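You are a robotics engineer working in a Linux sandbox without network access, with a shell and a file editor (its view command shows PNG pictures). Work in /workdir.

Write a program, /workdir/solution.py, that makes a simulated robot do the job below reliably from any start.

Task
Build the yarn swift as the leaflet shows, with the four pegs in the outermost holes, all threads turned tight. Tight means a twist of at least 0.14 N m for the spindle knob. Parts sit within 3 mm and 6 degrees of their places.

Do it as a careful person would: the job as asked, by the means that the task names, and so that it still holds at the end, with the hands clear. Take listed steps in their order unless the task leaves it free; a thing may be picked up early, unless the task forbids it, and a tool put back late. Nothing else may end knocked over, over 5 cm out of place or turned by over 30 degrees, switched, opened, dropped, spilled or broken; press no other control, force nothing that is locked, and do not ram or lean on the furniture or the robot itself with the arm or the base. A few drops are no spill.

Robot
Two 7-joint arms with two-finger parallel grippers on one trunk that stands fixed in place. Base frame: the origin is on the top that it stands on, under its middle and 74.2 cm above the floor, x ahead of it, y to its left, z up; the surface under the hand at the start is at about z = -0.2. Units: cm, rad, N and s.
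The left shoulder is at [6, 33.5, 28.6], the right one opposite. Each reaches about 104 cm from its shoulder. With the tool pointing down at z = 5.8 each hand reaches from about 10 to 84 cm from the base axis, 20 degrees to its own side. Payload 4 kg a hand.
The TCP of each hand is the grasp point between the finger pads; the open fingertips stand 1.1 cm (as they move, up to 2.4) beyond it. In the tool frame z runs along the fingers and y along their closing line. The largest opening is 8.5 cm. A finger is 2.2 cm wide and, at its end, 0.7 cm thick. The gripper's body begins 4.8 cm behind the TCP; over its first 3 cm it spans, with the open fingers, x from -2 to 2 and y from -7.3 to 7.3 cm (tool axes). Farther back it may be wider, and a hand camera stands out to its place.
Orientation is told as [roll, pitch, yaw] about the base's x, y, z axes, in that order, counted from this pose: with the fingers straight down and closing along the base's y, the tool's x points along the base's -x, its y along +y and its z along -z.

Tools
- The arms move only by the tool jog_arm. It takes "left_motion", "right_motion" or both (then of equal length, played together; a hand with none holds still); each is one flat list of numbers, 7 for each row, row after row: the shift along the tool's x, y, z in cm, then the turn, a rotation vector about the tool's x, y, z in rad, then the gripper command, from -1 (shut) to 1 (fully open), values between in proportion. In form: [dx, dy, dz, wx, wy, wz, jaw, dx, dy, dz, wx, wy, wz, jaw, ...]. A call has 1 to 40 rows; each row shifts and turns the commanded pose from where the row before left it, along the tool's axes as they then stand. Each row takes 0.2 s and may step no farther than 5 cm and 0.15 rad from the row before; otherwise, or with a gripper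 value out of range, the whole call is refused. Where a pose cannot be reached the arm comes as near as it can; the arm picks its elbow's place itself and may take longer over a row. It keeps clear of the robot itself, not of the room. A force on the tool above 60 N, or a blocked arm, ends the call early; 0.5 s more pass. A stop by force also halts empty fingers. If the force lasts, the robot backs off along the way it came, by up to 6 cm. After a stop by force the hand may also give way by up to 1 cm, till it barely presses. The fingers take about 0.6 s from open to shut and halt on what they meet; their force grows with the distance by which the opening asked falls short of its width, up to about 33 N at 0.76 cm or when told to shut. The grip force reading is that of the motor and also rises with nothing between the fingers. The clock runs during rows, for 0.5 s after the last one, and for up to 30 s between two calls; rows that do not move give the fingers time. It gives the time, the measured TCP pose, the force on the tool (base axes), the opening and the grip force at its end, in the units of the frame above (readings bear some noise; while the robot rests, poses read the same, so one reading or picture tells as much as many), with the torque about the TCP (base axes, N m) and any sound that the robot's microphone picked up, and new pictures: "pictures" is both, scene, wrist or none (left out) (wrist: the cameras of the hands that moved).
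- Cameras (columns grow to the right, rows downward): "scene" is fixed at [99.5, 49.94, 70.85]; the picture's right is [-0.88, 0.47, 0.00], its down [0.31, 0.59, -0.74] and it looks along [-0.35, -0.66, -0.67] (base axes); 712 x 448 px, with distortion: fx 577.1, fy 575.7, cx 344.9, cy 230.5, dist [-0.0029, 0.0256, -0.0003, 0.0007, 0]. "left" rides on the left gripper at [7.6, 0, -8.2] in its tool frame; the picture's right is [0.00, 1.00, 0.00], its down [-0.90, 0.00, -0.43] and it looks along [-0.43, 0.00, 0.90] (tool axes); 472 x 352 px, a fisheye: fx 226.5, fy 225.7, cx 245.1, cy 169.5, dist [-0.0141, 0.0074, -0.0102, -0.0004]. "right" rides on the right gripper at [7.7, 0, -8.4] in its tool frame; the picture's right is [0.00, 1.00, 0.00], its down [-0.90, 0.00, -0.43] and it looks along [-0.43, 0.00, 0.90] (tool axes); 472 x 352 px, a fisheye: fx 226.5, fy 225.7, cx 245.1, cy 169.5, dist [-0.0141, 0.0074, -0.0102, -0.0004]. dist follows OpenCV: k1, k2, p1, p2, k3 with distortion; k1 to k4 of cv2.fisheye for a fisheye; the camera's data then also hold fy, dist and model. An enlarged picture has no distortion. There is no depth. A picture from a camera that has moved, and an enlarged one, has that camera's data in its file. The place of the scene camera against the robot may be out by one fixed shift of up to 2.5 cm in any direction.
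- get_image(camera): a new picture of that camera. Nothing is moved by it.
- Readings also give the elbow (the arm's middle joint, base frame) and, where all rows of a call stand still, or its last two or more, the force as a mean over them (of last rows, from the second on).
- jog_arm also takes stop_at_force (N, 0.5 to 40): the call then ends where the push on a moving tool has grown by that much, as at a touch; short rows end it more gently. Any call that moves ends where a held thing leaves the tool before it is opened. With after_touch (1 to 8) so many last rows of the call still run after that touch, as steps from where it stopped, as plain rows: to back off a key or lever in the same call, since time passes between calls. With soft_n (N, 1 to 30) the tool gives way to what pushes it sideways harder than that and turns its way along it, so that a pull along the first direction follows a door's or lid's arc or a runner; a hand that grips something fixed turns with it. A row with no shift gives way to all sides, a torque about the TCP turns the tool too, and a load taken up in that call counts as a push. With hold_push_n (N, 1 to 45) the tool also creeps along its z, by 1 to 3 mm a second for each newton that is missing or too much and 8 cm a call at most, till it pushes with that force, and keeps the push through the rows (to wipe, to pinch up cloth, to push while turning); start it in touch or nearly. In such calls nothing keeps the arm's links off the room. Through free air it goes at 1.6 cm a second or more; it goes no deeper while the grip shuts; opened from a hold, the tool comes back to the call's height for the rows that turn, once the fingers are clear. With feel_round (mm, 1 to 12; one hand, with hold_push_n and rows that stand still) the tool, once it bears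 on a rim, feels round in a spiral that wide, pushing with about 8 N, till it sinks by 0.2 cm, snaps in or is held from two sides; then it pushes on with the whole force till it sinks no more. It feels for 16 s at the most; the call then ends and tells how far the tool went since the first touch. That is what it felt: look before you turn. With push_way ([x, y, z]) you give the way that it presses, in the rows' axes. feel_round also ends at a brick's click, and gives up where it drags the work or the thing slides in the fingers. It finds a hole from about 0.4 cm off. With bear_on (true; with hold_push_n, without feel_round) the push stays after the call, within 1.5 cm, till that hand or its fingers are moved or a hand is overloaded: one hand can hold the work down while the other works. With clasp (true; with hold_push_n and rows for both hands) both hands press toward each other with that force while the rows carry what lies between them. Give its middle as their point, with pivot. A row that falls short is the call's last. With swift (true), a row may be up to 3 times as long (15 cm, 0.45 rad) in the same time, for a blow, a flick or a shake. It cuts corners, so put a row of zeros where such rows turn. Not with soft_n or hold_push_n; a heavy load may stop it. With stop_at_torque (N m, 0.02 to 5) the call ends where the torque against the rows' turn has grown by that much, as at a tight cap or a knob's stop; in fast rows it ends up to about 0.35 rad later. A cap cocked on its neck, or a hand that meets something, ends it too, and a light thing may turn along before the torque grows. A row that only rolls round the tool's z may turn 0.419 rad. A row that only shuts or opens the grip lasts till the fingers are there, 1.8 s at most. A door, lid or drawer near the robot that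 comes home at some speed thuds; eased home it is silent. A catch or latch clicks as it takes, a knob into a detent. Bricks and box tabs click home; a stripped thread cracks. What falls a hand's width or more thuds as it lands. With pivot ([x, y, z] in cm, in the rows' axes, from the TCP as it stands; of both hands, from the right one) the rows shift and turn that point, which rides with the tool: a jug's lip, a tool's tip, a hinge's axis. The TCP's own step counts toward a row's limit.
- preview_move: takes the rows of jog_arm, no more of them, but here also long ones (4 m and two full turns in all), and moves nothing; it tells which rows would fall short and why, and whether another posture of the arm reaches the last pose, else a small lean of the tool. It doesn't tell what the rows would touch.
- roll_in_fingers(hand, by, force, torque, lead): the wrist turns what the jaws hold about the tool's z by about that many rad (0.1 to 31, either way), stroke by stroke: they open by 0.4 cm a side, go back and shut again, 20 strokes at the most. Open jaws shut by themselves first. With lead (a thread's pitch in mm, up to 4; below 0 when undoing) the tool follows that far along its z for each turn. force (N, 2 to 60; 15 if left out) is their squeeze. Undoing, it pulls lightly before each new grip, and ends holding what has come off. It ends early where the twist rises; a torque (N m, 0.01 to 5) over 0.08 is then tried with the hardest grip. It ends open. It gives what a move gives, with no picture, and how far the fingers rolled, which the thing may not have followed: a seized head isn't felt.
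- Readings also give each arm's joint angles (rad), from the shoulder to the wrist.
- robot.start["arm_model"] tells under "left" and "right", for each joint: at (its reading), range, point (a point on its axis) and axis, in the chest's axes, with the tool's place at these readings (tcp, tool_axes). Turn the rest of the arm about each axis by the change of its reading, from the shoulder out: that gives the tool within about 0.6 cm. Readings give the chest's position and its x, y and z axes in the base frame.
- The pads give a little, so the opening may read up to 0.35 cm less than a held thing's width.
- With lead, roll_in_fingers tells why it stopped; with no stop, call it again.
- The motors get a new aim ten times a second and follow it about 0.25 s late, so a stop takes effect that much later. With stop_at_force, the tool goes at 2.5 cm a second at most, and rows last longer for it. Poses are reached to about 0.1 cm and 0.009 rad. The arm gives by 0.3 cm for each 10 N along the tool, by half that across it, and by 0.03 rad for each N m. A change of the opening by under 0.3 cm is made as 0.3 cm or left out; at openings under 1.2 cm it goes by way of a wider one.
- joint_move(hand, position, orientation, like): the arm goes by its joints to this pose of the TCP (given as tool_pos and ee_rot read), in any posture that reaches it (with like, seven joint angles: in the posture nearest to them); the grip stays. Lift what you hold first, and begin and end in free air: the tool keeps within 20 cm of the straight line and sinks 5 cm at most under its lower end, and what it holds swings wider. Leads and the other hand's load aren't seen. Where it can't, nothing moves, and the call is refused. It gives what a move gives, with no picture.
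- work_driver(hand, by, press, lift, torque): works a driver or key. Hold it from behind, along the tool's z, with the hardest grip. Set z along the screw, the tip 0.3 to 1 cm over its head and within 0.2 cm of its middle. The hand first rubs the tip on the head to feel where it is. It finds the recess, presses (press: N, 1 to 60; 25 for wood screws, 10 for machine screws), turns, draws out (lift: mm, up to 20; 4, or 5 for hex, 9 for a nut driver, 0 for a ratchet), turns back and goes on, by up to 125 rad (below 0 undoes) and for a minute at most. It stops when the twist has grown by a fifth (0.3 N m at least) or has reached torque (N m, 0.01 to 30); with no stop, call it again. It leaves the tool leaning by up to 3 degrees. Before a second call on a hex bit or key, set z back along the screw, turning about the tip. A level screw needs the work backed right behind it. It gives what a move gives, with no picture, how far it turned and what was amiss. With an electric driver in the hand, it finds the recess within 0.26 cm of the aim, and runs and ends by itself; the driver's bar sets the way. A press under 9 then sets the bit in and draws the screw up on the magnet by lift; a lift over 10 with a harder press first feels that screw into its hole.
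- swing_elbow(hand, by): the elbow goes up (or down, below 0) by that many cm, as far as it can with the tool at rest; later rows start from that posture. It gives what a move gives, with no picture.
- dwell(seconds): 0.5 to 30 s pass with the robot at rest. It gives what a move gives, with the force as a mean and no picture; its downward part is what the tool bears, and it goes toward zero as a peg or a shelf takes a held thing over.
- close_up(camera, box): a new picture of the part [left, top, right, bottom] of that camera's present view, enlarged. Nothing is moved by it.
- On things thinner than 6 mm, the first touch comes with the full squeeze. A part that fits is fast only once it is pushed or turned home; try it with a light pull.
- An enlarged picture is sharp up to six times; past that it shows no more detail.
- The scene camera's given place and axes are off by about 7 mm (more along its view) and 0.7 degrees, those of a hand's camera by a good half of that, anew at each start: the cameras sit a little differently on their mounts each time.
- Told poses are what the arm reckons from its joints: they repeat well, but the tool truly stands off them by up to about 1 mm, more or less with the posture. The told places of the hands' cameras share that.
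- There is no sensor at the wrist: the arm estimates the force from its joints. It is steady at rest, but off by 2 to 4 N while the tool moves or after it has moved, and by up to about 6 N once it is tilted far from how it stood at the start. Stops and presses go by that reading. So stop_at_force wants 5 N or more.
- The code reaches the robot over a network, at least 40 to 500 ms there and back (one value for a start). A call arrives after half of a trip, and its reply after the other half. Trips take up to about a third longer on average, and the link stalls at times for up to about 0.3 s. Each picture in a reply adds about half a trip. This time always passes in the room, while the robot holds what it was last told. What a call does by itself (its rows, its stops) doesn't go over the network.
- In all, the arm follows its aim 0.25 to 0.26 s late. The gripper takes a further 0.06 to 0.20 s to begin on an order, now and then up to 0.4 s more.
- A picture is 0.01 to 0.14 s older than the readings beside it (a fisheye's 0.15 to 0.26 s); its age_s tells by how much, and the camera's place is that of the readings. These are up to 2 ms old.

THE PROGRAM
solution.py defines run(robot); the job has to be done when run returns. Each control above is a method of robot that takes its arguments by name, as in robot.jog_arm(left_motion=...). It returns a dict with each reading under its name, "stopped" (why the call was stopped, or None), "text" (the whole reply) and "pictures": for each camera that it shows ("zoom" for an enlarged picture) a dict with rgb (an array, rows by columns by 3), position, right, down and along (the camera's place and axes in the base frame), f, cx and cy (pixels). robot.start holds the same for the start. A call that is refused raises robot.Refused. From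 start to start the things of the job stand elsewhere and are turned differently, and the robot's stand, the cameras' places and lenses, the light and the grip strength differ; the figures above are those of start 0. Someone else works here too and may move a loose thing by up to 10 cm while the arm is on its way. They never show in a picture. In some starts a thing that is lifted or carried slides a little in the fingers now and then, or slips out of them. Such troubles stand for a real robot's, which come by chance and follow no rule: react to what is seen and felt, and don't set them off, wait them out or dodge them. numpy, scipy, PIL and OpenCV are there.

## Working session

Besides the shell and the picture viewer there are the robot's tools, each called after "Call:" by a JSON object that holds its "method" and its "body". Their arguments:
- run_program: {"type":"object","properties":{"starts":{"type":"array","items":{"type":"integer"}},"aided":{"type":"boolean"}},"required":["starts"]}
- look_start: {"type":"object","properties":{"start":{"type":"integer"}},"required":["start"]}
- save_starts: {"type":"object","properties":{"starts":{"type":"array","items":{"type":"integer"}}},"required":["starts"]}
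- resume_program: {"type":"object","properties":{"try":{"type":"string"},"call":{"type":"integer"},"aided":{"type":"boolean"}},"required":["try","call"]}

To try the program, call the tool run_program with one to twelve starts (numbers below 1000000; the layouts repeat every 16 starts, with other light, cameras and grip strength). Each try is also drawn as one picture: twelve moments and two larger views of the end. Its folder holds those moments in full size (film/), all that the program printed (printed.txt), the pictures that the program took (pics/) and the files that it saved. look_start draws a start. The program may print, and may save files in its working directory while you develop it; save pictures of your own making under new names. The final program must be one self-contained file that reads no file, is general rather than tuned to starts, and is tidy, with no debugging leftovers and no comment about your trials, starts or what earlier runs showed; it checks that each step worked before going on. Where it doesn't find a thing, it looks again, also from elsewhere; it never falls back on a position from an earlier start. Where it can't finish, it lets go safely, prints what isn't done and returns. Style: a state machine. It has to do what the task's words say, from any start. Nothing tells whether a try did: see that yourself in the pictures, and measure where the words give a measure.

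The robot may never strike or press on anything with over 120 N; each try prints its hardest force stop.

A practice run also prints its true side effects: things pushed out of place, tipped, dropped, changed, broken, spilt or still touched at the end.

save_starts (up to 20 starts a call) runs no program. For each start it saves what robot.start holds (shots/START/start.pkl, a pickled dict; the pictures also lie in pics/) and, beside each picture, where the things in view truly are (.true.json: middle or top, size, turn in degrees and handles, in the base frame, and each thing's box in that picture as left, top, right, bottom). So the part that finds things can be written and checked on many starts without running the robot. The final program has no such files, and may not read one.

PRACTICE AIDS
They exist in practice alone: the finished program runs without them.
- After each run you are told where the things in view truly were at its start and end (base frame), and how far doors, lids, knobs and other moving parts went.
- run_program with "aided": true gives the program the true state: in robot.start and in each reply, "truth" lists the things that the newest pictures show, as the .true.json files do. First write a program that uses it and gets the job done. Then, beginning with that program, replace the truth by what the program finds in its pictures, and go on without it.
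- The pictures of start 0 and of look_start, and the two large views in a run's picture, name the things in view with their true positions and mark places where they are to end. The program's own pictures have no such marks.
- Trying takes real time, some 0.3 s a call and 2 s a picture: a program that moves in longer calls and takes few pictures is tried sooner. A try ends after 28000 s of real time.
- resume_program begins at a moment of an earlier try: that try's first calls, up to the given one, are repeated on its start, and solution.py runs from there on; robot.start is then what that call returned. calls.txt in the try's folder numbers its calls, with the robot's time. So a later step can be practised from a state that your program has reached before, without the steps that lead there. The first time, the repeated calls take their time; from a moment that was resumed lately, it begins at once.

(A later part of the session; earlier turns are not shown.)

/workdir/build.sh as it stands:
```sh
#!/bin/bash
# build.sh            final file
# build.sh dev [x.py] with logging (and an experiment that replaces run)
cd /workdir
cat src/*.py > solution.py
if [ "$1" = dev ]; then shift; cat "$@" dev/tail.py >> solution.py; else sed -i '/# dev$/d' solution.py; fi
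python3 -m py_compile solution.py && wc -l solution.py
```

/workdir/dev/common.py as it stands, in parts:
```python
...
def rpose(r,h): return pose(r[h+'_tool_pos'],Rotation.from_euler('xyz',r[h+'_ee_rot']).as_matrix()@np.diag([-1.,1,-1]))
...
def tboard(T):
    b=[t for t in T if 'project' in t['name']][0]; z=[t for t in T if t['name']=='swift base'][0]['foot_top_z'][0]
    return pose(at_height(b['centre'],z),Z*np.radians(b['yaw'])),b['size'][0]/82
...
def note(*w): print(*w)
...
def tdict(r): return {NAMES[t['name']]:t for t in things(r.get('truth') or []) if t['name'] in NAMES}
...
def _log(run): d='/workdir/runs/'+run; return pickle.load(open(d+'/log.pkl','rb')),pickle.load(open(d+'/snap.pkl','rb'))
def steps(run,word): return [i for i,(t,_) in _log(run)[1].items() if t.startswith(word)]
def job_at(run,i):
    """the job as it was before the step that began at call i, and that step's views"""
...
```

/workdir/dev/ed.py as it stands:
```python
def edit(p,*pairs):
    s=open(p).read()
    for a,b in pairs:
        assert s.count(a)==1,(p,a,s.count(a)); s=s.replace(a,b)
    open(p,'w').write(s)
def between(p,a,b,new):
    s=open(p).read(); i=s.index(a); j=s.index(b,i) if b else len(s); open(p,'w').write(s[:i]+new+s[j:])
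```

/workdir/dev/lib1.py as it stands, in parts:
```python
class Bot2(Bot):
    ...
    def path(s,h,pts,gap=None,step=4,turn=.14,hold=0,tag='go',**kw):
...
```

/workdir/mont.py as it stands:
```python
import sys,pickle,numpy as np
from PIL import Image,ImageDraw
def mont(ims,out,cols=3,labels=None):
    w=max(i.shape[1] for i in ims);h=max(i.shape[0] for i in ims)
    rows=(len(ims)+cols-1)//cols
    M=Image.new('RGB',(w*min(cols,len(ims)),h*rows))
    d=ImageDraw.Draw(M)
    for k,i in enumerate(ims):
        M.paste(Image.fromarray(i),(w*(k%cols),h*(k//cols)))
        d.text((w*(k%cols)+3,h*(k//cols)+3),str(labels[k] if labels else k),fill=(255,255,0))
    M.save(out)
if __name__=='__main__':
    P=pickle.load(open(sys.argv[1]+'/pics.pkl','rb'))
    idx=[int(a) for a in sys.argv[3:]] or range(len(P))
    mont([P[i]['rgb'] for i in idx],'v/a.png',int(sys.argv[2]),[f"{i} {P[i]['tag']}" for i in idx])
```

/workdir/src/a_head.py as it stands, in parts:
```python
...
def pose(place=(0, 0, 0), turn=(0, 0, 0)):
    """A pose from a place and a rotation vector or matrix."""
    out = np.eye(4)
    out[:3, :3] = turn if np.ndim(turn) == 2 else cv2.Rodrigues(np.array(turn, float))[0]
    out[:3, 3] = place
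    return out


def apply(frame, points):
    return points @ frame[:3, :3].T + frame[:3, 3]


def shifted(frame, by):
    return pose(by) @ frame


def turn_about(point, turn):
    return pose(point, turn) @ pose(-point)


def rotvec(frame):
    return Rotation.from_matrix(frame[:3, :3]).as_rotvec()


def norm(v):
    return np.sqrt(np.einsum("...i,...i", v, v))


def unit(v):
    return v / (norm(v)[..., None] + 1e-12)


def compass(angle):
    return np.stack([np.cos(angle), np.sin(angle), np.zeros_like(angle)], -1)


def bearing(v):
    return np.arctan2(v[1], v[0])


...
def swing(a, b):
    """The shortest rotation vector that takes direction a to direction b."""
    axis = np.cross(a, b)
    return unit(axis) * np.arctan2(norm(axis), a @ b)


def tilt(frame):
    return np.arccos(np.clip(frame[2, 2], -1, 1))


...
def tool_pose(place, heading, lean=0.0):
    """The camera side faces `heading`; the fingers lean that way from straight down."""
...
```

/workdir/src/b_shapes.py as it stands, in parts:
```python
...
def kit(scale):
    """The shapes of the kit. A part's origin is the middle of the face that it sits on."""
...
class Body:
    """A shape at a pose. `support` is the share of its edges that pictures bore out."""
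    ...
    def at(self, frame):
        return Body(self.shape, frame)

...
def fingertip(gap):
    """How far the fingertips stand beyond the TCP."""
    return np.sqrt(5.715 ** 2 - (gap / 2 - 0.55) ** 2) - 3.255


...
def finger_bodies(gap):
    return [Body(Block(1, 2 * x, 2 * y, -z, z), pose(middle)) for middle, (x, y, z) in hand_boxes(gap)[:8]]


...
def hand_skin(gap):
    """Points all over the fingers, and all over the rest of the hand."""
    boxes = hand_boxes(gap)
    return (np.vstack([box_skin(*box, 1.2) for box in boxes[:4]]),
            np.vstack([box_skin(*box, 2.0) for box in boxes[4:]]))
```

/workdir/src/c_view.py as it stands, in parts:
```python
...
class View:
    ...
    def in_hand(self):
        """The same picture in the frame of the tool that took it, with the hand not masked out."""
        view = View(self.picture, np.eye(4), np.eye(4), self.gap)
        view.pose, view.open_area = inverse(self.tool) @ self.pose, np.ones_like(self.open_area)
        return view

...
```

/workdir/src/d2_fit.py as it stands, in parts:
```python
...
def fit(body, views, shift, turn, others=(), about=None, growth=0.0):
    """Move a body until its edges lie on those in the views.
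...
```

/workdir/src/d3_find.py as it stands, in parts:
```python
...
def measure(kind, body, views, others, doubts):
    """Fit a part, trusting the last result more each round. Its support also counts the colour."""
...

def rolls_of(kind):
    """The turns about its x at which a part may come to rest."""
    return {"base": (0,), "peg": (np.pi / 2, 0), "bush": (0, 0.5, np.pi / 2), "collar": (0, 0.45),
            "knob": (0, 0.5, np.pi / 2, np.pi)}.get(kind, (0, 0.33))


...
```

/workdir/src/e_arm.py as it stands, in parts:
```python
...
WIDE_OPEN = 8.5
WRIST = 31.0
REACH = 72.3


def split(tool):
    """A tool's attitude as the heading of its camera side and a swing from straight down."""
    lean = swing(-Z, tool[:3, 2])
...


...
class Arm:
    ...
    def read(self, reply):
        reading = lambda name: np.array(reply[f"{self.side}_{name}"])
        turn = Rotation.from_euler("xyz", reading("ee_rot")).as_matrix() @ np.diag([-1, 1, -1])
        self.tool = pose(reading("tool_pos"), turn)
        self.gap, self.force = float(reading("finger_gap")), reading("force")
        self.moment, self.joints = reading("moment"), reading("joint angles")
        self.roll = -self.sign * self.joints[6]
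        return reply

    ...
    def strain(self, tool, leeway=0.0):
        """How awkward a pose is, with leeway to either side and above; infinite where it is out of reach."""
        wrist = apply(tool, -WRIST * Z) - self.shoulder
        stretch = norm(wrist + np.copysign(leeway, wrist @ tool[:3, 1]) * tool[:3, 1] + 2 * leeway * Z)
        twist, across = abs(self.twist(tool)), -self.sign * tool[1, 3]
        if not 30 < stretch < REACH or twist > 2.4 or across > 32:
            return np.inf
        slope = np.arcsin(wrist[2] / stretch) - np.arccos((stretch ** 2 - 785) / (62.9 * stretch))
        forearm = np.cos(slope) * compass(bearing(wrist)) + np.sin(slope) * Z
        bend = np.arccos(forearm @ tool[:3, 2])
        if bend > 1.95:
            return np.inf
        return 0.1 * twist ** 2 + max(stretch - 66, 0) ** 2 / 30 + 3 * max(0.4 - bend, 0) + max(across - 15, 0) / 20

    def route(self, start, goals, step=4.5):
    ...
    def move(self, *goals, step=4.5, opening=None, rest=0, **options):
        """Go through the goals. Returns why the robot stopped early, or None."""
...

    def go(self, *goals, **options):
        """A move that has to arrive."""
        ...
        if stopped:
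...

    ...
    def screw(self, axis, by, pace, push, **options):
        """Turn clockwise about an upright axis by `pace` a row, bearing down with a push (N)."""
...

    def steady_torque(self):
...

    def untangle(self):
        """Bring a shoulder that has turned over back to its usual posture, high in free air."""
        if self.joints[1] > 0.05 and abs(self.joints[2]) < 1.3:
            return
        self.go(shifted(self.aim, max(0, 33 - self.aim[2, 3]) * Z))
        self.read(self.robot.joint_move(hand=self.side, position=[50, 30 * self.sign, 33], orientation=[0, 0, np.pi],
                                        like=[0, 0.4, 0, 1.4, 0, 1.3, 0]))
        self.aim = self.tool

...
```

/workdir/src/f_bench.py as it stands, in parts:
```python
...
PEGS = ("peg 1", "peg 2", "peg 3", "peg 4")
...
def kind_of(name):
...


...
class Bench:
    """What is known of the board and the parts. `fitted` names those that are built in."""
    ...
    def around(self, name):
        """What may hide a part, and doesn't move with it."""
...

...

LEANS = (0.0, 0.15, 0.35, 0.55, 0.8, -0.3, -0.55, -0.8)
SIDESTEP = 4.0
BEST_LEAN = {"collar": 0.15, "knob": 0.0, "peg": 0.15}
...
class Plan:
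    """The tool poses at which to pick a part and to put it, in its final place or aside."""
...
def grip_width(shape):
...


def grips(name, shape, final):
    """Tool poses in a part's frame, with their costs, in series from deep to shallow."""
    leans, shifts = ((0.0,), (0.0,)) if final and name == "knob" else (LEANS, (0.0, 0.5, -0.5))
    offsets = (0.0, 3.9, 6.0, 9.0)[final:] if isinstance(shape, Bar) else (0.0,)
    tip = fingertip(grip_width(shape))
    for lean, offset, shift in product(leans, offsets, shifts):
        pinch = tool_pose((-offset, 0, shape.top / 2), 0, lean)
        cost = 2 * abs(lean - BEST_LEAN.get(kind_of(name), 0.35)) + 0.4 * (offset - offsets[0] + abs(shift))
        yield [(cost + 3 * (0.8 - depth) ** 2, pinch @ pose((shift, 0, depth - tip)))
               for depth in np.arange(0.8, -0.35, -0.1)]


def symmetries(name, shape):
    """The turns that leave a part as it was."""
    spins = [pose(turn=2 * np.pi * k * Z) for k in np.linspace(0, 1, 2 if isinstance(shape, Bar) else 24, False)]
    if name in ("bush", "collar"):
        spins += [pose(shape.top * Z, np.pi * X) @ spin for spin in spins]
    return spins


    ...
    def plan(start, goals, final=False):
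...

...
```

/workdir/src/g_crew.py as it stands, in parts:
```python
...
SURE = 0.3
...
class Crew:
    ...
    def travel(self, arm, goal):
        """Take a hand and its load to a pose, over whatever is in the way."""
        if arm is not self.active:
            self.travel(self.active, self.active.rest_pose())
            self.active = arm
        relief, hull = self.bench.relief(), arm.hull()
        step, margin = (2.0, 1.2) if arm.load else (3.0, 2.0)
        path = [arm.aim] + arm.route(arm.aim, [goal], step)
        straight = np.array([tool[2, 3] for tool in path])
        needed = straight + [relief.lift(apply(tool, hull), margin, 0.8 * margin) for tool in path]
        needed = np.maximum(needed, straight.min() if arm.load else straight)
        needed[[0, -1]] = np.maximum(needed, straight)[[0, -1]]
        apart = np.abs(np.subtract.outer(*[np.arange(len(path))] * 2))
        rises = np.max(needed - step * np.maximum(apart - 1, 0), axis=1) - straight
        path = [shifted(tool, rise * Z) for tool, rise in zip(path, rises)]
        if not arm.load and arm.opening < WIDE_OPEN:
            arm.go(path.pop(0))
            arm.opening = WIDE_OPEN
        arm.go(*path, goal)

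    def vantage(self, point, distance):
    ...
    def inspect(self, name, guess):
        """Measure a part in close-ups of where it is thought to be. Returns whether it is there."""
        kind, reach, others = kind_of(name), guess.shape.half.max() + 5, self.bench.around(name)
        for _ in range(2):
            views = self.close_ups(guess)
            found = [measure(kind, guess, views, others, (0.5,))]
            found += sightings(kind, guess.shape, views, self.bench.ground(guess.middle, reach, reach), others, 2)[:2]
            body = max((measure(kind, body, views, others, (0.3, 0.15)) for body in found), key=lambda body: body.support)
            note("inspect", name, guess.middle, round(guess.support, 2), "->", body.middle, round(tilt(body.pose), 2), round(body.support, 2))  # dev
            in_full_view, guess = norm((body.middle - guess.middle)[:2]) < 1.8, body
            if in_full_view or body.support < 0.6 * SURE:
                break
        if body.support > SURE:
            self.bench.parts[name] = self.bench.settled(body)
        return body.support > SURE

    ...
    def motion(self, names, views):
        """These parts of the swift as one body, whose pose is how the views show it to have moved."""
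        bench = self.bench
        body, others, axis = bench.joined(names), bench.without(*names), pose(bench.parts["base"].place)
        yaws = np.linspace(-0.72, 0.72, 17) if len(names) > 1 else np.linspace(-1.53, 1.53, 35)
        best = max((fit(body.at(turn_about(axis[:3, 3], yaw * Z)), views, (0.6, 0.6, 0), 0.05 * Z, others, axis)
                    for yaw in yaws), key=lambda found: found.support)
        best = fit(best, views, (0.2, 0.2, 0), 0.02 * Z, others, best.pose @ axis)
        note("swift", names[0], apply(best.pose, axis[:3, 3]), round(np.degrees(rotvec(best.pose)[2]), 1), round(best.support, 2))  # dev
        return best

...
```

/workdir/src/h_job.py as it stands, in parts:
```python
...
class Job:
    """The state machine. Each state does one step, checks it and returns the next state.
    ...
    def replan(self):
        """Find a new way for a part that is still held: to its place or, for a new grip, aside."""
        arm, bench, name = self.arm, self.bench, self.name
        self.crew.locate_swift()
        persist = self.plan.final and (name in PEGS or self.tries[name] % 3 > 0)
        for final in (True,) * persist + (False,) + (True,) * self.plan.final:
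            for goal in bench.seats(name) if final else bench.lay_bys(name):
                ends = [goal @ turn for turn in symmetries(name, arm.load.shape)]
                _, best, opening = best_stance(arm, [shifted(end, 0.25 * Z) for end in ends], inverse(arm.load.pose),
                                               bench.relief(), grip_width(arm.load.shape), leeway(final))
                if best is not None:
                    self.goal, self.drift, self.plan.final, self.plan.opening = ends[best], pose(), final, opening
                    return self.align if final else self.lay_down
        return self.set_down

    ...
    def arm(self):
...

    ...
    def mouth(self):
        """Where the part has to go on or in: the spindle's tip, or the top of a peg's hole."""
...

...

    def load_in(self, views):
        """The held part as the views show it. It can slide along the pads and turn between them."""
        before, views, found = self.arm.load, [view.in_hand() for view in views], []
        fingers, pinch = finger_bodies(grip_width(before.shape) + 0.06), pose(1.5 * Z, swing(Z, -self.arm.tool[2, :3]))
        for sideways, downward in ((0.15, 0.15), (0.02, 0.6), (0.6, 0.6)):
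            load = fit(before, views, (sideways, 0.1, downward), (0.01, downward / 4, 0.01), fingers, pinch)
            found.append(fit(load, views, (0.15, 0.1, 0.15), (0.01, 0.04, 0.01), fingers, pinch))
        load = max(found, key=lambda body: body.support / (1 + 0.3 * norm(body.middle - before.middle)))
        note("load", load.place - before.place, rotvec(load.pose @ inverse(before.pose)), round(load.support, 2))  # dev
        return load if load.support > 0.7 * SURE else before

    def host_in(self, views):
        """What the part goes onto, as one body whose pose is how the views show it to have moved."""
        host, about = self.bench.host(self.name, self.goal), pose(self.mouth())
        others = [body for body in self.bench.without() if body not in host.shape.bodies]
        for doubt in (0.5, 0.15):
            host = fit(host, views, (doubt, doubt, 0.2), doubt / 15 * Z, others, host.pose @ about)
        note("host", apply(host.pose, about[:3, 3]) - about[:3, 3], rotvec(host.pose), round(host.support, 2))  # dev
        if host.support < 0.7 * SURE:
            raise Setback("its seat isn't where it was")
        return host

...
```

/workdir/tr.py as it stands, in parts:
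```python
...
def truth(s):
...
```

```bash
cd /workdir && cat > dev/t29.py <<'EOF'
"""low elbows"""
exec(open('dev/common.py').read())
import os
for d in sys.argv[2:]:
  run=os.path.basename(d); start,log=_log(run)[0]; last=None
  for i,(n,kw,r,tag) in enumerate(log,1):
    if 'left_elbow' not in r: continue
    for h,sg in(('left',1),('right',-1)):
      tool=rpose(r,h); s=np.array((6,33*sg,28.6)); w=apply(tool,-31*Z); e=np.array(r[h+'_elbow']); u=unit(w-s); up=unit(Z-u*u[2]); o=e-s-u*((e-s)@u)
      if e[2]<float(sys.argv[1]) and (tag!=last or 'leant' in r['text']): last=tag; print(run,i,tag,h[0],'e',e.round(),'w',w.round(),'swivel',round(np.degrees(np.arctan2(np.cross(up,o)@u,up@o))),'top',round((e-o+up*norm(o))[2]),np.round(r[h+'_joint angles'],1),'LEANT'*('leant' in r['text']))
EOF
python3 dev/t29.py 45 runs/024_* runs/023_* | head -60
```

```text
024_start12 89 reach cross foot r e [ 45. -26.  44.] w [ 73. -15.  36.] swivel 18 top 44 [ 0.2  1.2 -0.3  0.7 -0.1  1.2  1.3] 
024_start12 91 grip cross foot r e [ 45. -26.  44.] w [ 73. -15.  36.] swivel 18 top 44 [ 0.2  1.2 -0.3  0.7 -0.1  1.2  1.3] 
024_start12 266 reach knob l e [32.  4. 44.] w [ 53. -18.  37.] swivel 1 top 44 [ 0.8  1.2  0.1  0.6 -0.1  1.3 -0. ] 
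024_start12 268 grip knob l e [32.  4. 44.] w [ 53. -18.  37.] swivel 1 top 44 [ 0.8  1.2  0.1  0.6 -0.1  1.3 -0. ] 
024_start13 102 reach bush l e [20. -6. 36.] w [ 47. -14.  23.] swivel 54 top 44 [ 1.2  1.4  1.   1.1 -0.   0.4 -1.3] 
024_start13 104 grip bush l e [20. -6. 36.] w [ 47. -13.  22.] swivel 54 top 44 [ 1.2  1.4  1.   1.2 -0.   0.3 -1.3] 
024_start13 105 grip bush l e [20. -6. 33.] w [ 47. -13.  19.] swivel 56 top 41 [ 1.2  1.5  1.   1.1 -0.   0.3 -1.3] LEANT
024_start13 106 choose bush l e [20. -6. 36.] w [ 47. -13.  22.] swivel 54 top 43 [ 1.2  1.4  1.   1.1 -0.   0.3 -1.3] LEANT
024_start13 115 reach bush l e [21. -5. 37.] w [ 48. -14.  23.] swivel 50 top 43 [ 1.2  1.4  0.9  1.1  0.1  0.4 -1.4] 
024_start13 117 grip bush l e [21. -5. 37.] w [ 48. -13.  22.] swivel 50 top 44 [ 1.2  1.4  0.9  1.1  0.1  0.4 -1.4] 
024_start13 118 grip bush l e [22. -6. 34.] w [ 48. -14.  19.] swivel 52 top 41 [ 1.2  1.4  0.9  1.1  0.1  0.4 -1.4] LEANT
024_start13 119 grip bush l e [22. -6. 34.] w [ 48. -13.  19.] swivel 52 top 41 [ 1.2  1.4  0.9  1.1  0.1  0.4 -1.4] LEANT
024_start13 120 grip bush l e [22. -6. 34.] w [ 48. -14.  19.] swivel 52 top 41 [ 1.2  1.4  0.9  1.1  0.1  0.4 -1.4] LEANT
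024_start15 69 reach cross foot r e [ 44. -43.  45.] w [ 72. -33.  36.] swivel 41 top 48 [-0.2  1.2 -0.7  0.9  0.4  1.2  1.5] 
024_start15 71 grip cross foot r e [ 44. -43.  44.] w [ 72. -33.  36.] swivel 41 top 48 [-0.2  1.2 -0.7  0.9  0.4  1.2  1.5] 
024_start15 215 reach knob l e [37. 10. 44.] w [ 60. -11.  37.] swivel -9 top 44 [ 0.7  1.2 -0.1  0.6  0.1  1.4 -0. ] 
024_start15 217 grip knob l e [37. 10. 44.] w [ 60. -11.  37.] swivel -9 top 44 [ 0.7  1.2 -0.1  0.6  0.1  1.4 -0. ] 
024_start34 91 reach cross foot l e [44. 21. 42.] w [67.  2. 32.] swivel -30 top 44 [ 0.3  1.2 -0.5  0.7 -0.   0.9  1.1] 
024_start34 93 grip cross foot l e [44. 21. 42.] w [67.  2. 32.] swivel -30 top 44 [ 0.3  1.2 -0.5  0.7 -0.   0.9  1.1] 
024_start34 257 reach knob l e [37.  8. 43.] w [ 59. -13.  37.] swivel -8 top 43 [ 0.7  1.2 -0.1  0.5  0.1  1.4 -0.1] 
024_start34 259 grip knob l e [37.  8. 43.] w [ 59. -13.  37.] swivel -8 top 43 [ 0.7  1.2 -0.1  0.5  0.1  1.4 -0.1] 
024_start35 69 reach cross foot r e [ 41. -51.  42.] w [ 68. -37.  32.] swivel 54 top 50 [-0.5  1.3 -1.   1.1  0.4  1.   1.3] 
024_start35 71 grip cross foot r e [ 42. -51.  42.] w [ 68. -37.  32.] swivel 54 top 50 [-0.5  1.3 -1.   1.1  0.4  1.   1.3] 
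024_start35 212 choose collar l e [45. 25. 42.] w [60. -1. 33.] swivel -53 top 49 [ 0.2  1.3 -1.   1.   0.8  0.7  0.4] 
024_start4 274 choose collar l e [44. 22. 43.] w [61. -3. 33.] swivel -45 top 48 [ 0.3  1.2 -0.8  0.9  0.5  0.7  0.5] 
024_start47 74 grip cross foot r e [ 44. -41.  44.] w [ 72. -33.  32.] swivel 32 top 47 [-0.2  1.2 -0.6  0.9  0.2  1.1  1.6] 
024_start47 217 reach knob l e [35.  7. 44.] w [ 60. -11.  37.] swivel 7 top 44 [ 0.7  1.2  0.2  0.6 -0.2  1.4  0. ] 
024_start47 219 grip knob l e [35.  7. 44.] w [ 60. -11.  37.] swivel 8 top 44 [ 0.7  1.2  0.2  0.6 -0.2  1.4  0. ] 
024_start47 655 choose peg 4 l e [35.  7. 45.] w [64. -4. 39.] swivel 32 top 47 [ 0.8  1.2  0.7  0.7 -0.7  1.   0.2] 
024_start5 70 reach cross foot l e [43. 18. 42.] w [70.  5. 33.] swivel -6 top 42 [ 0.4  1.2 -0.1  0.7 -0.5  1.1  1.4] 
024_start5 72 grip cross foot l e [43. 18. 43.] w [70.  5. 33.] swivel -6 top 43 [ 0.4  1.2 -0.1  0.7 -0.5  1.1  1.4] 
024_start5 105 align bush l e [36.  6. 41.] w [67.  8. 40.] swivel 67 top 50 [ 0.8  1.3  1.3  0.9 -0.6  1.6 -1.7] 
024_start5 109 enter bush l e [32.  3. 43.] w [63.  7. 40.] swivel 66 top 53 [ 0.9  1.2  1.3  1.1 -0.6  1.6 -1.7] 
024_start5 113 lower bush l e [33.  2. 38.] w [63.  7. 32.] swivel 67 top 49 [ 0.9  1.3  1.2  1.1 -0.7  1.5 -1.7] 
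024_start5 115 check bush l e [32.  3. 42.] w [63.  7. 40.] swivel 67 top 53 [ 0.9  1.2  1.3  1.1 -0.6  1.6 -1.7] 
024_start5 227 reach knob r e [ 43. -19.  43.] w [70. -4. 37.] swivel 16 top 43 [ 0.4  1.2 -0.2  0.5  0.2  1.2  0. ] 
024_start5 229 grip knob r e [ 43. -19.  43.] w [70. -4. 37.] swivel 17 top 43 [ 0.4  1.2 -0.2  0.5  0.2  1.2  0. ] 
024_start6 234 grip knob r e [ 45. -27.  44.] w [ 73. -19.  34.] swivel 8 top 44 [ 0.2  1.2 -0.1  0.7  0.1  1.2 -0.1] 
023_start0 148 reach cross foot r e [ 45. -28.  45.] w [ 75. -30.  36.] swivel -16 top 45 [ 0.1  1.2  0.3  0.7  0.   1.3 -1.5] 
023_start0 150 grip cross foot r e [ 45. -28.  45.] w [ 75. -30.  36.] swivel -15 top 45 [ 0.1  1.2  0.3  0.7  0.   1.3 -1.5] 
023_start0 195 reach bush r e [ 44. -44.  43.] w [ 69. -27.  34.] swivel 52 top 50 [-0.3  1.2 -0.9  1.1  0.4  1.   1.1] 
023_start0 197 grip bush r e [ 44. -44.  43.] w [ 69. -27.  34.] swivel 51 top 50 [-0.3  1.2 -0.9  1.1  0.4  0.9  1.1] 
023_start0 210 lower bush r e [ 45. -38.  43.] w [ 62. -14.  32.] swivel 53 top 52 [-0.1  1.2 -1.   1.3  0.5  0.9  1.2] 
023_start1 213 reach knob r e [ 45. -24.  43.] w [ 73. -11.  37.] swivel 24 top 44 [ 0.2  1.2 -0.4  0.6  0.4  1.4 -0.5] 
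023_start1 215 grip knob r e [ 45. -25.  43.] w [ 72. -11.  37.] swivel 24 top 44 [ 0.2  1.2 -0.4  0.6  0.4  1.4 -0.5] 
023_start10 133 align dark arm r e [36. -5. 38.] w [58. 17. 44.] swivel 28 top 38 [ 0.8  1.3 -0.   0.1  0.   1.7 -1.6] 
023_start10 236 give_up dark arm r e [35. -5. 40.] w [59. 16. 38.] swivel -7 top 40 [ 0.8  1.3  0.2  0.3 -0.2  1.5 -1.6] 
023_start12 90 reach cross foot r e [ 46. -25.  39.] w [ 76. -15.  36.] swivel 17 top 39 [ 0.2  1.3 -0.2  0.4 -0.1  1.4  1.3] 
023_start12 92 grip cross foot r e [ 46. -25.  39.] w [ 76. -15.  36.] swivel 18 top 39 [ 0.2  1.3 -0.2  0.3 -0.1  1.5  1.3] 
023_start12 361 reach knob l e [34.  5. 43.] w [ 57. -16.  37.] swivel 5 top 43 [ 0.8  1.2  0.2  0.5 -0.1  1.4  0.1] 
023_start12 363 grip knob l e [34.  5. 43.] w [ 57. -16.  37.] swivel 5 top 43 [ 0.8  1.2  0.2  0.5 -0.1  1.4  0.1] 
023_start13 101 reach bush l e [27. -1. 42.] w [ 53. -13.  29.] swivel 34 top 45 [ 1.   1.2  0.7  1.   0.   0.6 -1.1] 
023_start13 103 grip bush l e [27. -1. 42.] w [ 53. -13.  29.] swivel 33 top 45 [ 1.   1.2  0.7  1.   0.   0.6 -1.1] 
023_start13 107 align bush l e [36.  8. 44.] w [61. -8. 35.] swivel 10 top 44 [0.7 1.2 0.2 0.7 0.4 1.7 1. ] 
023_start13 115 lower bush l e [35.  6. 44.] w [57. -8. 27.] swivel 11 top 44 [0.8 1.2 0.2 1.  0.4 1.5 0.8] 
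023_start13 232 reach knob l e [36.  5. 38.] w [ 60. -15.  37.] swivel 4 top 38 [ 0.8  1.3  0.2  0.2 -0.2  1.6  0.1] 
023_start13 234 grip knob l e [36.  5. 38.] w [ 60. -15.  37.] swivel 5 top 38 [ 0.8  1.3  0.2  0.3 -0.2  1.6  0.1] 
023_start13 262 lay_down knob l e [38.  6. 33.] w [ 61. -15.  36.] swivel -40 top 33 [ 0.7  1.5  0.3  0.  -0.3  1.7  0.1] 
023_start13 270 give_up knob l e [37.  5. 34.] w [ 61. -15.  34.] swivel 8 top 34 [ 0.7  1.4  0.4  0.1 -0.4  1.6  0.1] 
023_start2 260 reach knob l e [37.  8. 43.] w [ 59. -13.  37.] swivel -8 top 43 [ 0.7  1.2 -0.1  0.5  0.1  1.4  0.1] Exception ignored on flushing sys.stdout:
BrokenPipeError: [Errno 32] Broken pipe
```

```bash
cd /workdir && python3 dev/t29.py 45 runs/023_start8 | head -12; python3 - <<'EOF'
exec(open('/workdir/dev/common.py').read())
for s in range(0,16,2):
    T=truth(s); B,k=tboard(T); L=[t for t in T if 'leaflet' in t['name']][0]; print(s,apply(inverse(B),np.array(L['centre'])).round(),round(L['yaw']-np.degrees(bearing(B[:3,0]))),end=' | ')
EOF
```

```text
023_start8 69 reach cross foot r e [ 48. -32.  36.] w [ 77. -21.  32.] swivel 51 top 38 [ 0.   1.4 -0.8  0.4  0.3  1.3  1.4] 
023_start8 71 grip cross foot r e [ 48. -32.  35.] w [ 77. -21.  32.] swivel 51 top 38 [ 0.   1.4 -0.8  0.4  0.3  1.3  1.4] 
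023_start8 72 grip cross foot r e [ 48. -32.  34.] w [ 77. -21.  30.] swivel 51 top 37 [ 0.   1.4 -0.8  0.4  0.3  1.3  1.4] LEANT
023_start8 81 reach cross foot r e [ 47. -32.  36.] w [ 77. -21.  32.] swivel 48 top 38 [ 0.1  1.4 -0.8  0.4  0.2  1.3  1.4] 
023_start8 83 grip cross foot r e [ 47. -32.  36.] w [ 77. -21.  32.] swivel 48 top 38 [ 0.   1.4 -0.8  0.4  0.2  1.3  1.4] 
023_start8 84 grip cross foot r e [ 48. -32.  34.] w [ 77. -21.  30.] swivel 48 top 37 [ 0.   1.4 -0.8  0.4  0.2  1.2  1.4] LEANT
023_start8 85 grip cross foot r e [ 48. -32.  34.] w [ 77. -21.  30.] swivel 48 top 37 [ 0.   1.4 -0.8  0.4  0.2  1.2  1.4] LEANT
023_start8 86 grip cross foot r e [ 48. -32.  35.] w [ 77. -21.  30.] swivel 48 top 37 [ 0.   1.4 -0.8  0.4  0.2  1.3  1.4] LEANT
0 [-16.  34.  12.] -8 | 2 [-12.  35.  12.] -8 | 4 [-9. 38. 11.] -1 | 6 [-5. 34. 11.] 6 | 8 [-19.  33.  13.] 9 | 10 [-21.  29.  11.] 5 | 12 [-9. 34. 12.] -18 | 14 [-19.  30.  13.] 3 | 
```

View /workdir/start0/pics/000_scene.png

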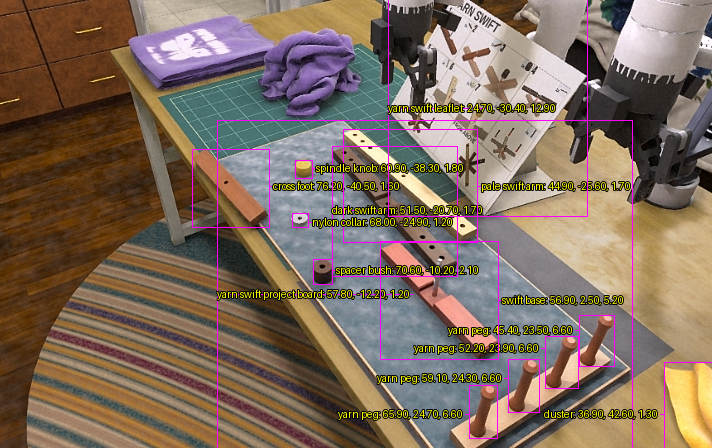

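```bash
cd /workdir && cp -r src bak/src_024 && cat > /tmp/e1.py <<'EOF'
exec(open('/workdir/dev/ed.py').read())
edit('src/e_arm.py',
('''WRIST = 31.0
REACH = 72.3
''','''UPPER_ARM, FOREARM, WRIST = 42.1, 31.45, 31.0
REACH = UPPER_ARM + FOREARM - 1.2
LOWEST_ELBOW = 41.0
'''),
('''        self.moment, self.joints = reading("moment"), reading("joint angles")
''','''        self.moment, self.joints, self.elbow = reading("moment"), reading("joint angles"), reading("elbow")
'''),
('''        slope = np.arcsin(wrist[2] / stretch) - np.arccos((stretch ** 2 - 785) / (62.9 * stretch))
        forearm = np.cos(slope) * compass(bearing(wrist)) + np.sin(slope) * Z
        bend = np.arccos(forearm @ tool[:3, 2])
        if bend > 1.95:
            return np.inf
        return 0.1 * twist ** 2 + max(stretch - 66, 0) ** 2 / 30 + 3 * max(0.4 - bend, 0) + max(across - 15, 0) / 20
''','''        elbow = self.highest_elbow(tool)
        bend = norm(swing(self.shoulder + wrist - elbow, tool[:3, 2]))
        if bend > 1.95 or elbow[2] < LOWEST_ELBOW:
            return np.inf
        excess = np.maximum([stretch - 66, 0.4 - bend, across - 15, LOWEST_ELBOW + 4 - elbow[2]], 0)
        return 0.1 * twist ** 2 + excess @ (excess[0] / 30, 3, 0.05, 0.3)

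    def highest_elbow(self, tool):
        wrist = apply(tool, -WRIST * Z) - self.shoulder
        cosine = (UPPER_ARM ** 2 + wrist @ wrist - FOREARM ** 2) / (2 * UPPER_ARM * norm(wrist))
        slope = np.arcsin(unit(wrist)[2]) + np.arccos(min(cosine, 1))
        return self.shoulder + UPPER_ARM * (np.cos(slope) * compass(bearing(wrist)) + np.sin(slope) * Z)
'''),
('''    def untangle(self):
''','''    def cruise(self, poses):
        """A long move in free air. A low elbow is raised on the way, to keep it off the leaflet."""
        legs = 1 if self.highest_elbow(poses[-1])[2] > LOWEST_ELBOW + 14 else len(poses) // 9 + 1
        for leg in np.array_split(poses, legs):
            self.go(*leg)
            room = self.highest_elbow(self.tool)[2] - self.elbow[2]
            if self.elbow[2] - room < LOWEST_ELBOW + 6 and room > 1.2:
                self.read(self.robot.swing_elbow(hand=self.side, by=float(room)))
                note("elbow", self.side, round(room, 1), self.elbow, self.highest_elbow(self.tool), (self.tool - self.aim)[:3, 3])  # dev

    def untangle(self):
'''))
edit('src/g_crew.py',
('''        arm.go(*path, goal)
''','''        arm.cruise([*path, goal])
'''),
('''            found = [measure(kind, guess, views, others, (0.5,))]
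''','''            found = [measure(kind, guess, views, others, (0.5,))]
            if name in PEGS and found[0].support < SURE:
                found = [likeliest(measure(kind, body, views, others, (0.5,)) for body in leanings(guess))]
'''),
('''            body = max((measure(kind, body, views, others, (0.3, 0.15)) for body in found), key=lambda body: body.support)
''','''            body = likeliest(measure(kind, body, views, others, (0.3, 0.15)) for body in found)
'''),
('''        best = max((fit(body.at(turn_about(axis[:3, 3], yaw * Z)), views, (0.6, 0.6, 0), 0.05 * Z, others, axis)
                    for yaw in yaws), key=lambda found: found.support)
''','''        best = likeliest(fit(body.at(turn_about(axis[:3, 3], yaw * Z)), views, (0.6, 0.6, 0), 0.05 * Z, others, axis)
                         for yaw in yaws)
'''))
edit('src/d3_find.py',
('''def rolls_of(kind):
''','''def likeliest(bodies):
    return max(bodies, key=lambda body: body.support)


def leanings(peg):
    """A peg as it is, and as it may lean when half out of its hole."""
    turns = [pose(0.5 * Z, 0.25 * way) for way in compass(np.arange(8) * np.pi / 4)]
    return [peg] + [peg.at(peg.pose @ turn) for turn in turns]


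def rolls_of(kind):
'''))
edit('src/f_bench.py',
('''LEANS = (0.0, 0.15, 0.35, 0.55, 0.8, -0.3, -0.55, -0.8)
''','''LEANS = (0.0, 0.15, 0.35, 0.55, 0.8, -0.3, -0.55, -0.8, 1.0, -1.0, 1.3, -1.3, 1.57, -1.57)
'''))
between('src/f_bench.py','def grips(name, shape, final):','def symmetries','''def pinches(name, shape, final):
    """Where a part may be taken, the best place first. A peg is taken well below its head."""
    if isinstance(shape, Bar):
        return [shape.middle - offset * X for offset in (0.0, 3.9, 6.0, 9.0)[final:]]
    return [share * shape.top * Z for share in ((0.38, 0.5, 0.65) if name in PEGS else (0.5,))]


def grips(name, shape, final):
    """Tool poses in a part's frame, with their costs, in series from deep to shallow."""
    leans, shifts = ((0.0,), (0.0,)) if final and name == "knob" else (LEANS, (0.0, 0.5, -0.5))
    places, tip = pinches(name, shape, final), fingertip(grip_width(shape))
    for lean, place, shift in product(leans, places, shifts):
        if name in PEGS and place[2] + 3.0 * np.cos(lean) + 1.3 * abs(np.sin(lean)) > 0.82 * shape.top:
            continue
        cost = 2 * abs(lean - BEST_LEAN.get(kind_of(name), 0.35)) + 0.4 * (norm(place - places[0]) + abs(shift))
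        yield [(cost + 3 * (0.8 - depth) ** 2, tool_pose(place, 0, lean) @ pose((shift, 0, depth - tip)))
               for depth in np.arange(0.8, -0.35, -0.1)]


''')
between('src/h_job.py','    def load_in(self, views):','    def host_in','''    def load_in(self, views):
        """The held part as the views show it. It can slide along the pads and turn between them."""
        before, views = self.arm.load, [view.in_hand() for view in views]
        fingers, pinch = finger_bodies(grip_width(before.shape) + 0.06), pose(1.5 * Z, swing(Z, -self.arm.tool[2, :3]))

        def settle(start, sideways, downward):
            load = fit(start, views, (sideways, 0.1, downward), (0.01, downward / 4, 0.01), fingers, pinch)
            return fit(load, views, (0.15, 0.1, 0.15), (0.01, 0.04, 0.01), fingers, pinch)

        found = [settle(before, *doubts) for doubts in ((0.15, 0.15), (0.02, 0.6), (0.6, 0.6))]
        if likeliest(found).support < SURE:
            found += [settle(before.at(pinch @ pose((x, 0, z), turn * Y) @ inverse(pinch) @ before.pose), 0.4, 0.4)
                      for x, z, turn in product((-1, 0, 1), (0, 1), (-0.4, -0.2, 0, 0.2, 0.4))]
        load = max(found, key=lambda body: body.support / (1 + 0.3 * min(norm(body.middle - before.middle), 1)))
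        note("load", load.place - before.place, rotvec(load.pose @ inverse(before.pose)), round(load.support, 2))  # dev
        return load if load.support > 0.7 * SURE else before

''')
edit('src/h_job.py',('''self.plan.final and (name in PEGS or self.tries[name] % 3 > 0)''','''self.plan.final and self.tries[name] % 3 > 0'''))
EOF
python3 /tmp/e1.py; ./build.sh dev; python3 - <<'EOF'
exec(open('/workdir/dev/common.py').read())
for i in(391,395,400):
    j,V=job_at('024_start12',i); j.arm.tool=V[-1].tool; t=time.time(); L=j.load_in(V); print(L.at(V[-1].tool@L.pose).middle,[t['centre'] for t in V[-1].truth if 'peg' in t['name'] and t['tilt']>3],time.time()-t)
print(steps('024_start47','choose peg 4')[:2])
j,V=job_at('024_start47',415); V=V[2:4]; g=j.bench.parts['peg 4']; print(g.middle)
for b in leanings(g):
    b=measure('peg',b,V,j.bench.around('peg 4'),(.5,.3,.15)); print(b.middle,round(tilt(b.pose),2),round(b.support,2))
EOF
```

```text
1756 solution.py
load [-0.942  0.121 -0.051] [0.    0.189 0.   ] 0.34
[36.94  16.737 13.015] [[37.0, 16.8, 12.9]] 3.6641738414764404
load [ 0.324  0.016 -1.015] [-0.012  0.21  -0.   ] 0.34
[39.269 20.533 12.314] [[38.4, 20.8, 11.0]] 1.8419337272644043
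load [-0.919  0.099 -0.018] [0.002 0.195 0.   ] 0.37
[37.102 16.855 13.192] [[37.2, 16.9, 13.1]] 3.452514171600342
[415, 458]
[62.865 43.674  5.89 ]
[62.55  43.212  4.939] 0.01 0.08
[63.511 43.424  5.666] 0.3 0.06
[63.195 44.228  6.151] 0.3 0.09
[62.551 44.531  6.482] 0.28 0.1
[61.894 44.123  6.615] 0.21 0.15
[61.367 43.484  6.88 ] 0.28 0.45
[62.023 43.278  6.915] 0.14 0.18
[62.709 42.935  6.083] 0.27 0.09
[63.455 43.443  6.185] 0.32 0.06
```

```bash
cd /workdir && cat > /tmp/e1.py <<'EOF'
exec(open('/workdir/dev/ed.py').read())
between('src/f_bench.py','def pinches(name, shape, final):','def symmetries','''def pinches(name, shape, final):
    """Where a part may be taken, the best place first."""
    if isinstance(shape, Bar):
        return [shape.middle - offset * X for offset in (0.0, 3.9, 6.0, 9.0)[final:]]
    return [share * shape.top * Z for share in ((0.38, 0.5, 0.65) if name in PEGS else (0.5,))]


def grips(name, shape, final):
    """Tool poses in a part's frame, with their costs, in series from deep to shallow."""
    leans, shifts = ((0.0,), (0.0,)) if final and name == "knob" else (LEANS, (0.0, 0.5, -0.5))
    places, width = pinches(name, shape, final), grip_width(shape)
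    # Pads that bear on the slope under a peg's head squeeze the peg out.
    pads, ceiling = hand_skin(width)[0], 0.8 * shape.top if name in PEGS else np.inf
    for lean, place, shift in product(leans, places, shifts):
        cost = 2 * abs(lean - BEST_LEAN.get(kind_of(name), 0.35)) + 0.4 * (norm(place - places[0]) + abs(shift))
        series = [(cost + 3 * (0.8 - depth) ** 2, tool_pose(place, 0, lean) @ pose((shift, 0, depth - fingertip(width))))
                  for depth in np.arange(0.8, -0.35, -0.1)]
        yield [(cost, grip) for cost, grip in series if apply(grip, pads)[:, 2].max() < ceiling]


''')
EOF
python3 /tmp/e1.py; cat > dev/resume.py <<'EOF'


import pickle
def restored(robot, run, i):
    """the job as it was at call i of a logged run, on a live robot"""
    d = '/workdir/runs/' + run
    start, log = pickle.load(open(d + '/log.pkl', 'rb')); S = pickle.load(open(d + '/snap.pkl', 'rb')); del log
    s = S[max(k for k in S if k <= i)][1]; now = robot.start; robot.start = start; j = Job(robot); robot.start = dict(start, **{k: v for k, v in now.items() if k != 'pictures'})
    b = j.bench = j.crew.bench = Bench(Body(kit(s['scale'])['board'], s['board']), s['scale'])
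    b.parts = {n: Body(b.kit[kind_of(n)], p) for n, p in s['parts'].items()}; b.fitted = list(s['fitted']); A = {a.side: a for a in j.crew.arms}
    for h in A:
        vars(A[h]).update(s['arms'][h])
        if h + '_tool_pos' in now: A[h].read(now); A[h].aim = A[h].tool
    j.crew.active = A[s['active']]; j.name, j.goal, j.drift = s['name'], s['goal'], s['drift']
    if s['plan']: j.plan = Plan(**dict(s['plan'], arm=A[s['plan']['arm']]))
    if s['load'] is not None: j.arm.load = Body(b.kit[kind_of(j.name)], s['load'])
    return j
def go_on(j, state):
    j.survey = getattr(j, state); j.run()
EOF
cat > dev/x1.py <<'EOF'
def run(robot):
    j = restored(robot, '024_start12', 333); arm = j.arm; axis = j.mouth(); arm.opening = j.plan.opening
    def T():
        t = robot.log[-1][2].get('truth') or []; t = t['things'] if isinstance(t, dict) else t
        y = {x['name']: x['yaw'] for x in t if 'yaw' in x}; return y.get('swift base'), y.get('spindle knob')
    zero = arm.steady_torque(); print('zero', zero, T()); arm.move(opening=0)
    for push, by, pace, n in ((14, .1, .04, 9), (25, .1, .04, 5), (40, .1, .04, 6)):
        for k in range(n):
            arm.screw(axis, by, pace, push); txt = robot.log[-1][2]['text']; m = arm.steady_torque()
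            print(push, round(arm.roll, 2), round(m - zero, 2), arm.force[2], arm.tool[2, 3], T(), [l for l in txt.split('\n') if 'heard' in l or 'stopped' in l])
    arm.move(opening=5); print(arm.steady_torque() - zero, T()); arm.go(shifted(arm.aim, 5 * Z))
EOF
./build.sh dev dev/resume.py dev/x1.py; sed -n 332,335p runs/024_start12/calls.txt | cut -c1-100
```

```text
1787 solution.py
332 671.4 s dwell
333 679.0 s jog_arm
334 680.7 s jog_arm
335 684.6 s jog_arm
```

Call:
{"method": "resume_program", "body": {"try": "024_start12", "call": 333, "aided": true}}

```text
start 12: the program crashed; ended at 755 s after 45 calls; force stops 0; side effects: none; picture: runs/025_start12/film.png
truly, at the start (base frame, cm): cross foot middle [72.8, -4.4, 1.0], turned 91.0 degrees; spacer bush middle [70.8, 11.7, 1.8], turned 38.0 degrees; dark swift arm middle [65.3, 2.8, 1.4], turned 93.0 degrees; pale swift arm middle [45.0, -1.9, 1.4], turned 85.0 degrees; nylon collar middle [59.9, -8.4, 0.9], turned 32.0 degrees; yarn peg middle [65.4, 45.3, 6.1], turned 91.0 degrees; yarn peg middle [58.8, 45.2, 6.1], turned 91.0 degrees; yarn peg middle [52.2, 45.1, 6.1], turned 91.0 degrees; yarn peg middle [45.7, 45.0, 6.1], turned 91.0 degrees; spindle knob middle [53.0, -18.4, 1.5], turned -148.0 degrees; yarn swift leaflet middle [22.1, 0.6, 12.3], turned 73.0 degrees; swift base middle [55.8, 24.3, 4.8], turned 91.0 degrees; yarn swift project board middle [56.0, 10.2, 0.9], turned 91.0 degrees; duster middle [37.6, 66.0, 1.0], its own corners [[43.4, 64.0, 0.8], [42.8, 72.1, -0.4], [29.7, 59.3, -0.4], [35.0, 52.2, -0.2]], 32% lying open
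truly, at the end (base frame, cm): cross foot middle [56.3, 24.2, 1.4], turned -1.0 degrees; dark swift arm middle [56.3, 24.2, 5.9], turned -84.0 degrees; pale swift arm middle [56.3, 24.2, 5.9], turned -174.0 degrees; nylon collar middle [56.3, 24.2, 7.3], turned 16.0 degrees; yarn peg middle [65.5, 45.2, 6.1], turned 91.0 degrees; yarn peg middle [59.0, 45.2, 6.1], turned 91.0 degrees; yarn peg middle [52.4, 45.1, 6.1], turned 91.0 degrees; yarn peg middle [45.8, 45.0, 6.1], turned 91.0 degrees; spindle knob middle [56.3, 24.2, 9.0], turned -115.0 degrees; swift base middle [56.3, 24.2, 4.8], turned 87.0 degrees; yarn swift project board middle [56.1, 10.2, 0.9], turned 91.0 degrees; purple band t-shirt middle [38.2, -49.5, 3.9], its own corners (two of the hem, then the upper outer ends) [[51.2, -49.4, 0.0], [37.4, -52.0, -0.3], [48.3, -37.1, -0.4], [46.2, -55.8, -0.4]], the middle of its top edge [25.3, -46.8, 0.0], 13% lying open; yarn swift leaflet middle [22.1, 0.6, 12.3], turned 73.0 degrees
zero 0.02 (90.0, -79.0)
14 1.84 -0.1 11.4 10.46 (90.0, -83.0) []
14 1.77 -0.01 14.4 10.35 (90.0, -83.0) []
14 1.71 0.04 13.6 10.35 (90.0, -87.0) []
14 1.64 -0.03 14.7 10.34 (90.0, -92.0) []
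14 1.58 0.05 13.7 10.33 (90.0, -96.0) []
14 1.52 0.2 14.6 10.33 (90.0, -101.0) []
14 1.45 0.1 14.3 10.32 (90.0, -105.0) []
14 1.38 0.12 14.2 10.32 (90.0, -109.0) []
14 1.32 0.42 15.1 10.31 (89.0, -113.0) []
25 1.25 0.26 20.0 9.81 (89.0, -113.0) []
25 1.18 0.27 21.4 9.16 (89.0, -113.0) []
25 1.13 0.35 24.1 9.15 (88.0, -114.0) []
25 1.06 0.42 24.8 9.15 (88.0, -114.0) []
25 0.99 0.22 26.2 9.15 (88.0, -114.0) []
40 0.92 0.07 40.4 9.13 (88.0, -114.0) []
40 0.86 0.44 39.4 9.13 (88.0, -114.0) []
40 0.8 0.52 39.5 9.14 (88.0, -115.0) []
40 0.74 0.41 40.0 9.13 (87.0, -115.0) []
40 0.67 0.28 38.7 9.15 (87.0, -115.0) []
40 0.6 0.16 39.8 9.15 (87.0, -115.0) []
-0.02 (87.0, -115.0)
real 304 cpu 1 calls 45 from 6616
Traceback (most recent call last):
  File "solution.py", line 1783, in run
    try: _run(L)
         ~~~~^^^
  File "solution.py", line 1757, in run
    arm.move(opening=5); print(arm.steady_torque() - zero, T()); arm.go(shifted(arm.aim, 5 * Z))
                                                                 ~~~~~~^^^^^^^^^^^^^^^^^^^^^^^^^
  File "solution.py", line 852, in go
    raise Setback(stopped)
<run_path>.Setback: the arm fell short
```

```bash
cd /workdir && cat > dev/t30.py <<'EOF'
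"""knob torque readings against the true angle still to go; base yaw change"""
exec(open('dev/common.py').read())
import os
for d in sys.argv[1:]:
  run=os.path.basename(d); log=_log(run)[0][1]; out=[]; ang=0; last=None; b0=None
  for i,(n,kw,r,tag) in enumerate(log):
    if not tag.startswith('screw') or 'left_moment' not in r: continue
    T=tdict(r)
    if 'knob' not in T or 'base' not in T: continue
    if n=='jog_arm': h='left' if 'left_motion' in kw else 'right'
    a=T['base']['yaw']-T['knob']['yaw']; ang+=0 if last is None else (a-last+20)%360-20; last=a; b=T['base']['yaw']; b0=b0 or b
    if n=='dwell' and log[i+2][0]=='dwell': out.append((ang,round(r[h+'_moment'][2]-log[i+2][2][h+'_moment'][2],2),round(r[h+'_force'][2]-log[i+2][2][h+'_force'][2]))); g=r[h+'_grip_force']
  if out: print(run,'grip',g,len(out),'base',b-b0,[(round(ang-a),t,f) for a,t,f in out if abs(t)>.07 or ang-a<9])
EOF
python3 dev/t30.py runs/024_* runs/023_*
```

```text
024_start10 grip 40.3 15 base 0.0 [(14, 0.15, 9), (0, 0.23, 9)]
024_start12 grip 31.9 9 base -36.0 [(1663, 0.12, 8), (1649, -0.16, 7), (-1, 0.23, 8)]
024_start13 grip 30.2 11 base -2.0 [(12, 0.16, 7), (0, 0.33, 9)]
024_start14 grip 35.2 15 base -12.0 [(1847, 0.08, 6), (0, 0.23, 5)]
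024_start15 grip 36.9 13 base -1.0 [(12, 0.17, 8), (0, 0.24, 9)]
024_start34 grip 30.9 12 base -2.0 [(2188, -0.13, 6), (1061, 0.08, 8), (0, 0.19, 9), (0, 0.21, 8)]
024_start35 grip 44.5 11 base 1.0 [(1982, 0.12, 7), (0, 0.22, 6)]
024_start4 grip 38.2 13 base 1.0 [(7, 0.19, 9), (0, 0.21, 8)]
024_start42 grip 42.0 12 base -11.0 [(2045, -0.13, 9), (888, 0.1, 10), (77, 0.09, 10), (0, 0.35, 7)]
024_start47 grip 41.2 11 base -6.0 [(0, 0.36, 7)]
024_start5 grip 33.1 10 base -4.0 [(0, 0.14, 8), (0, 0.41, 8)]
024_start6 grip 32.9 11 base -2.0 [(6, 0.13, 8), (0, 0.27, 6)]
023_start0 grip 32.6 9 base -4.0 [(3, 0.19, 6), (0, 0.31, 6)]
023_start1 grip 31.7 9 base -9.0 [(2, 0.15, 5), (0, 0.28, 6)]
023_start11 grip 42.5 8 base -1.0 [(0, 0.28, 7)]
023_start12 grip 31.0 10 base -36.0 [(-1, 0.45, 5), (0, 0.25, 6)]
023_start2 grip 38.4 10 base -2.0 [(0, 0.32, 7)]
023_start3 grip 33.4 11 base 1.0 [(136, 0.09, 4), (0, 0.23, 5)]
023_start7 grip 42.0 11 base -3.0 [(0, 0.22, 5)]
023_start8 grip 39.4 11 base -20.0 [(4, 0.17, 5), (0, 0.26, 5)]
023_start9 grip 37.3 10 base -11.0 [(1256, 0.08, 3), (20, 0.09, 7), (-1, 0.31, 6)]
```

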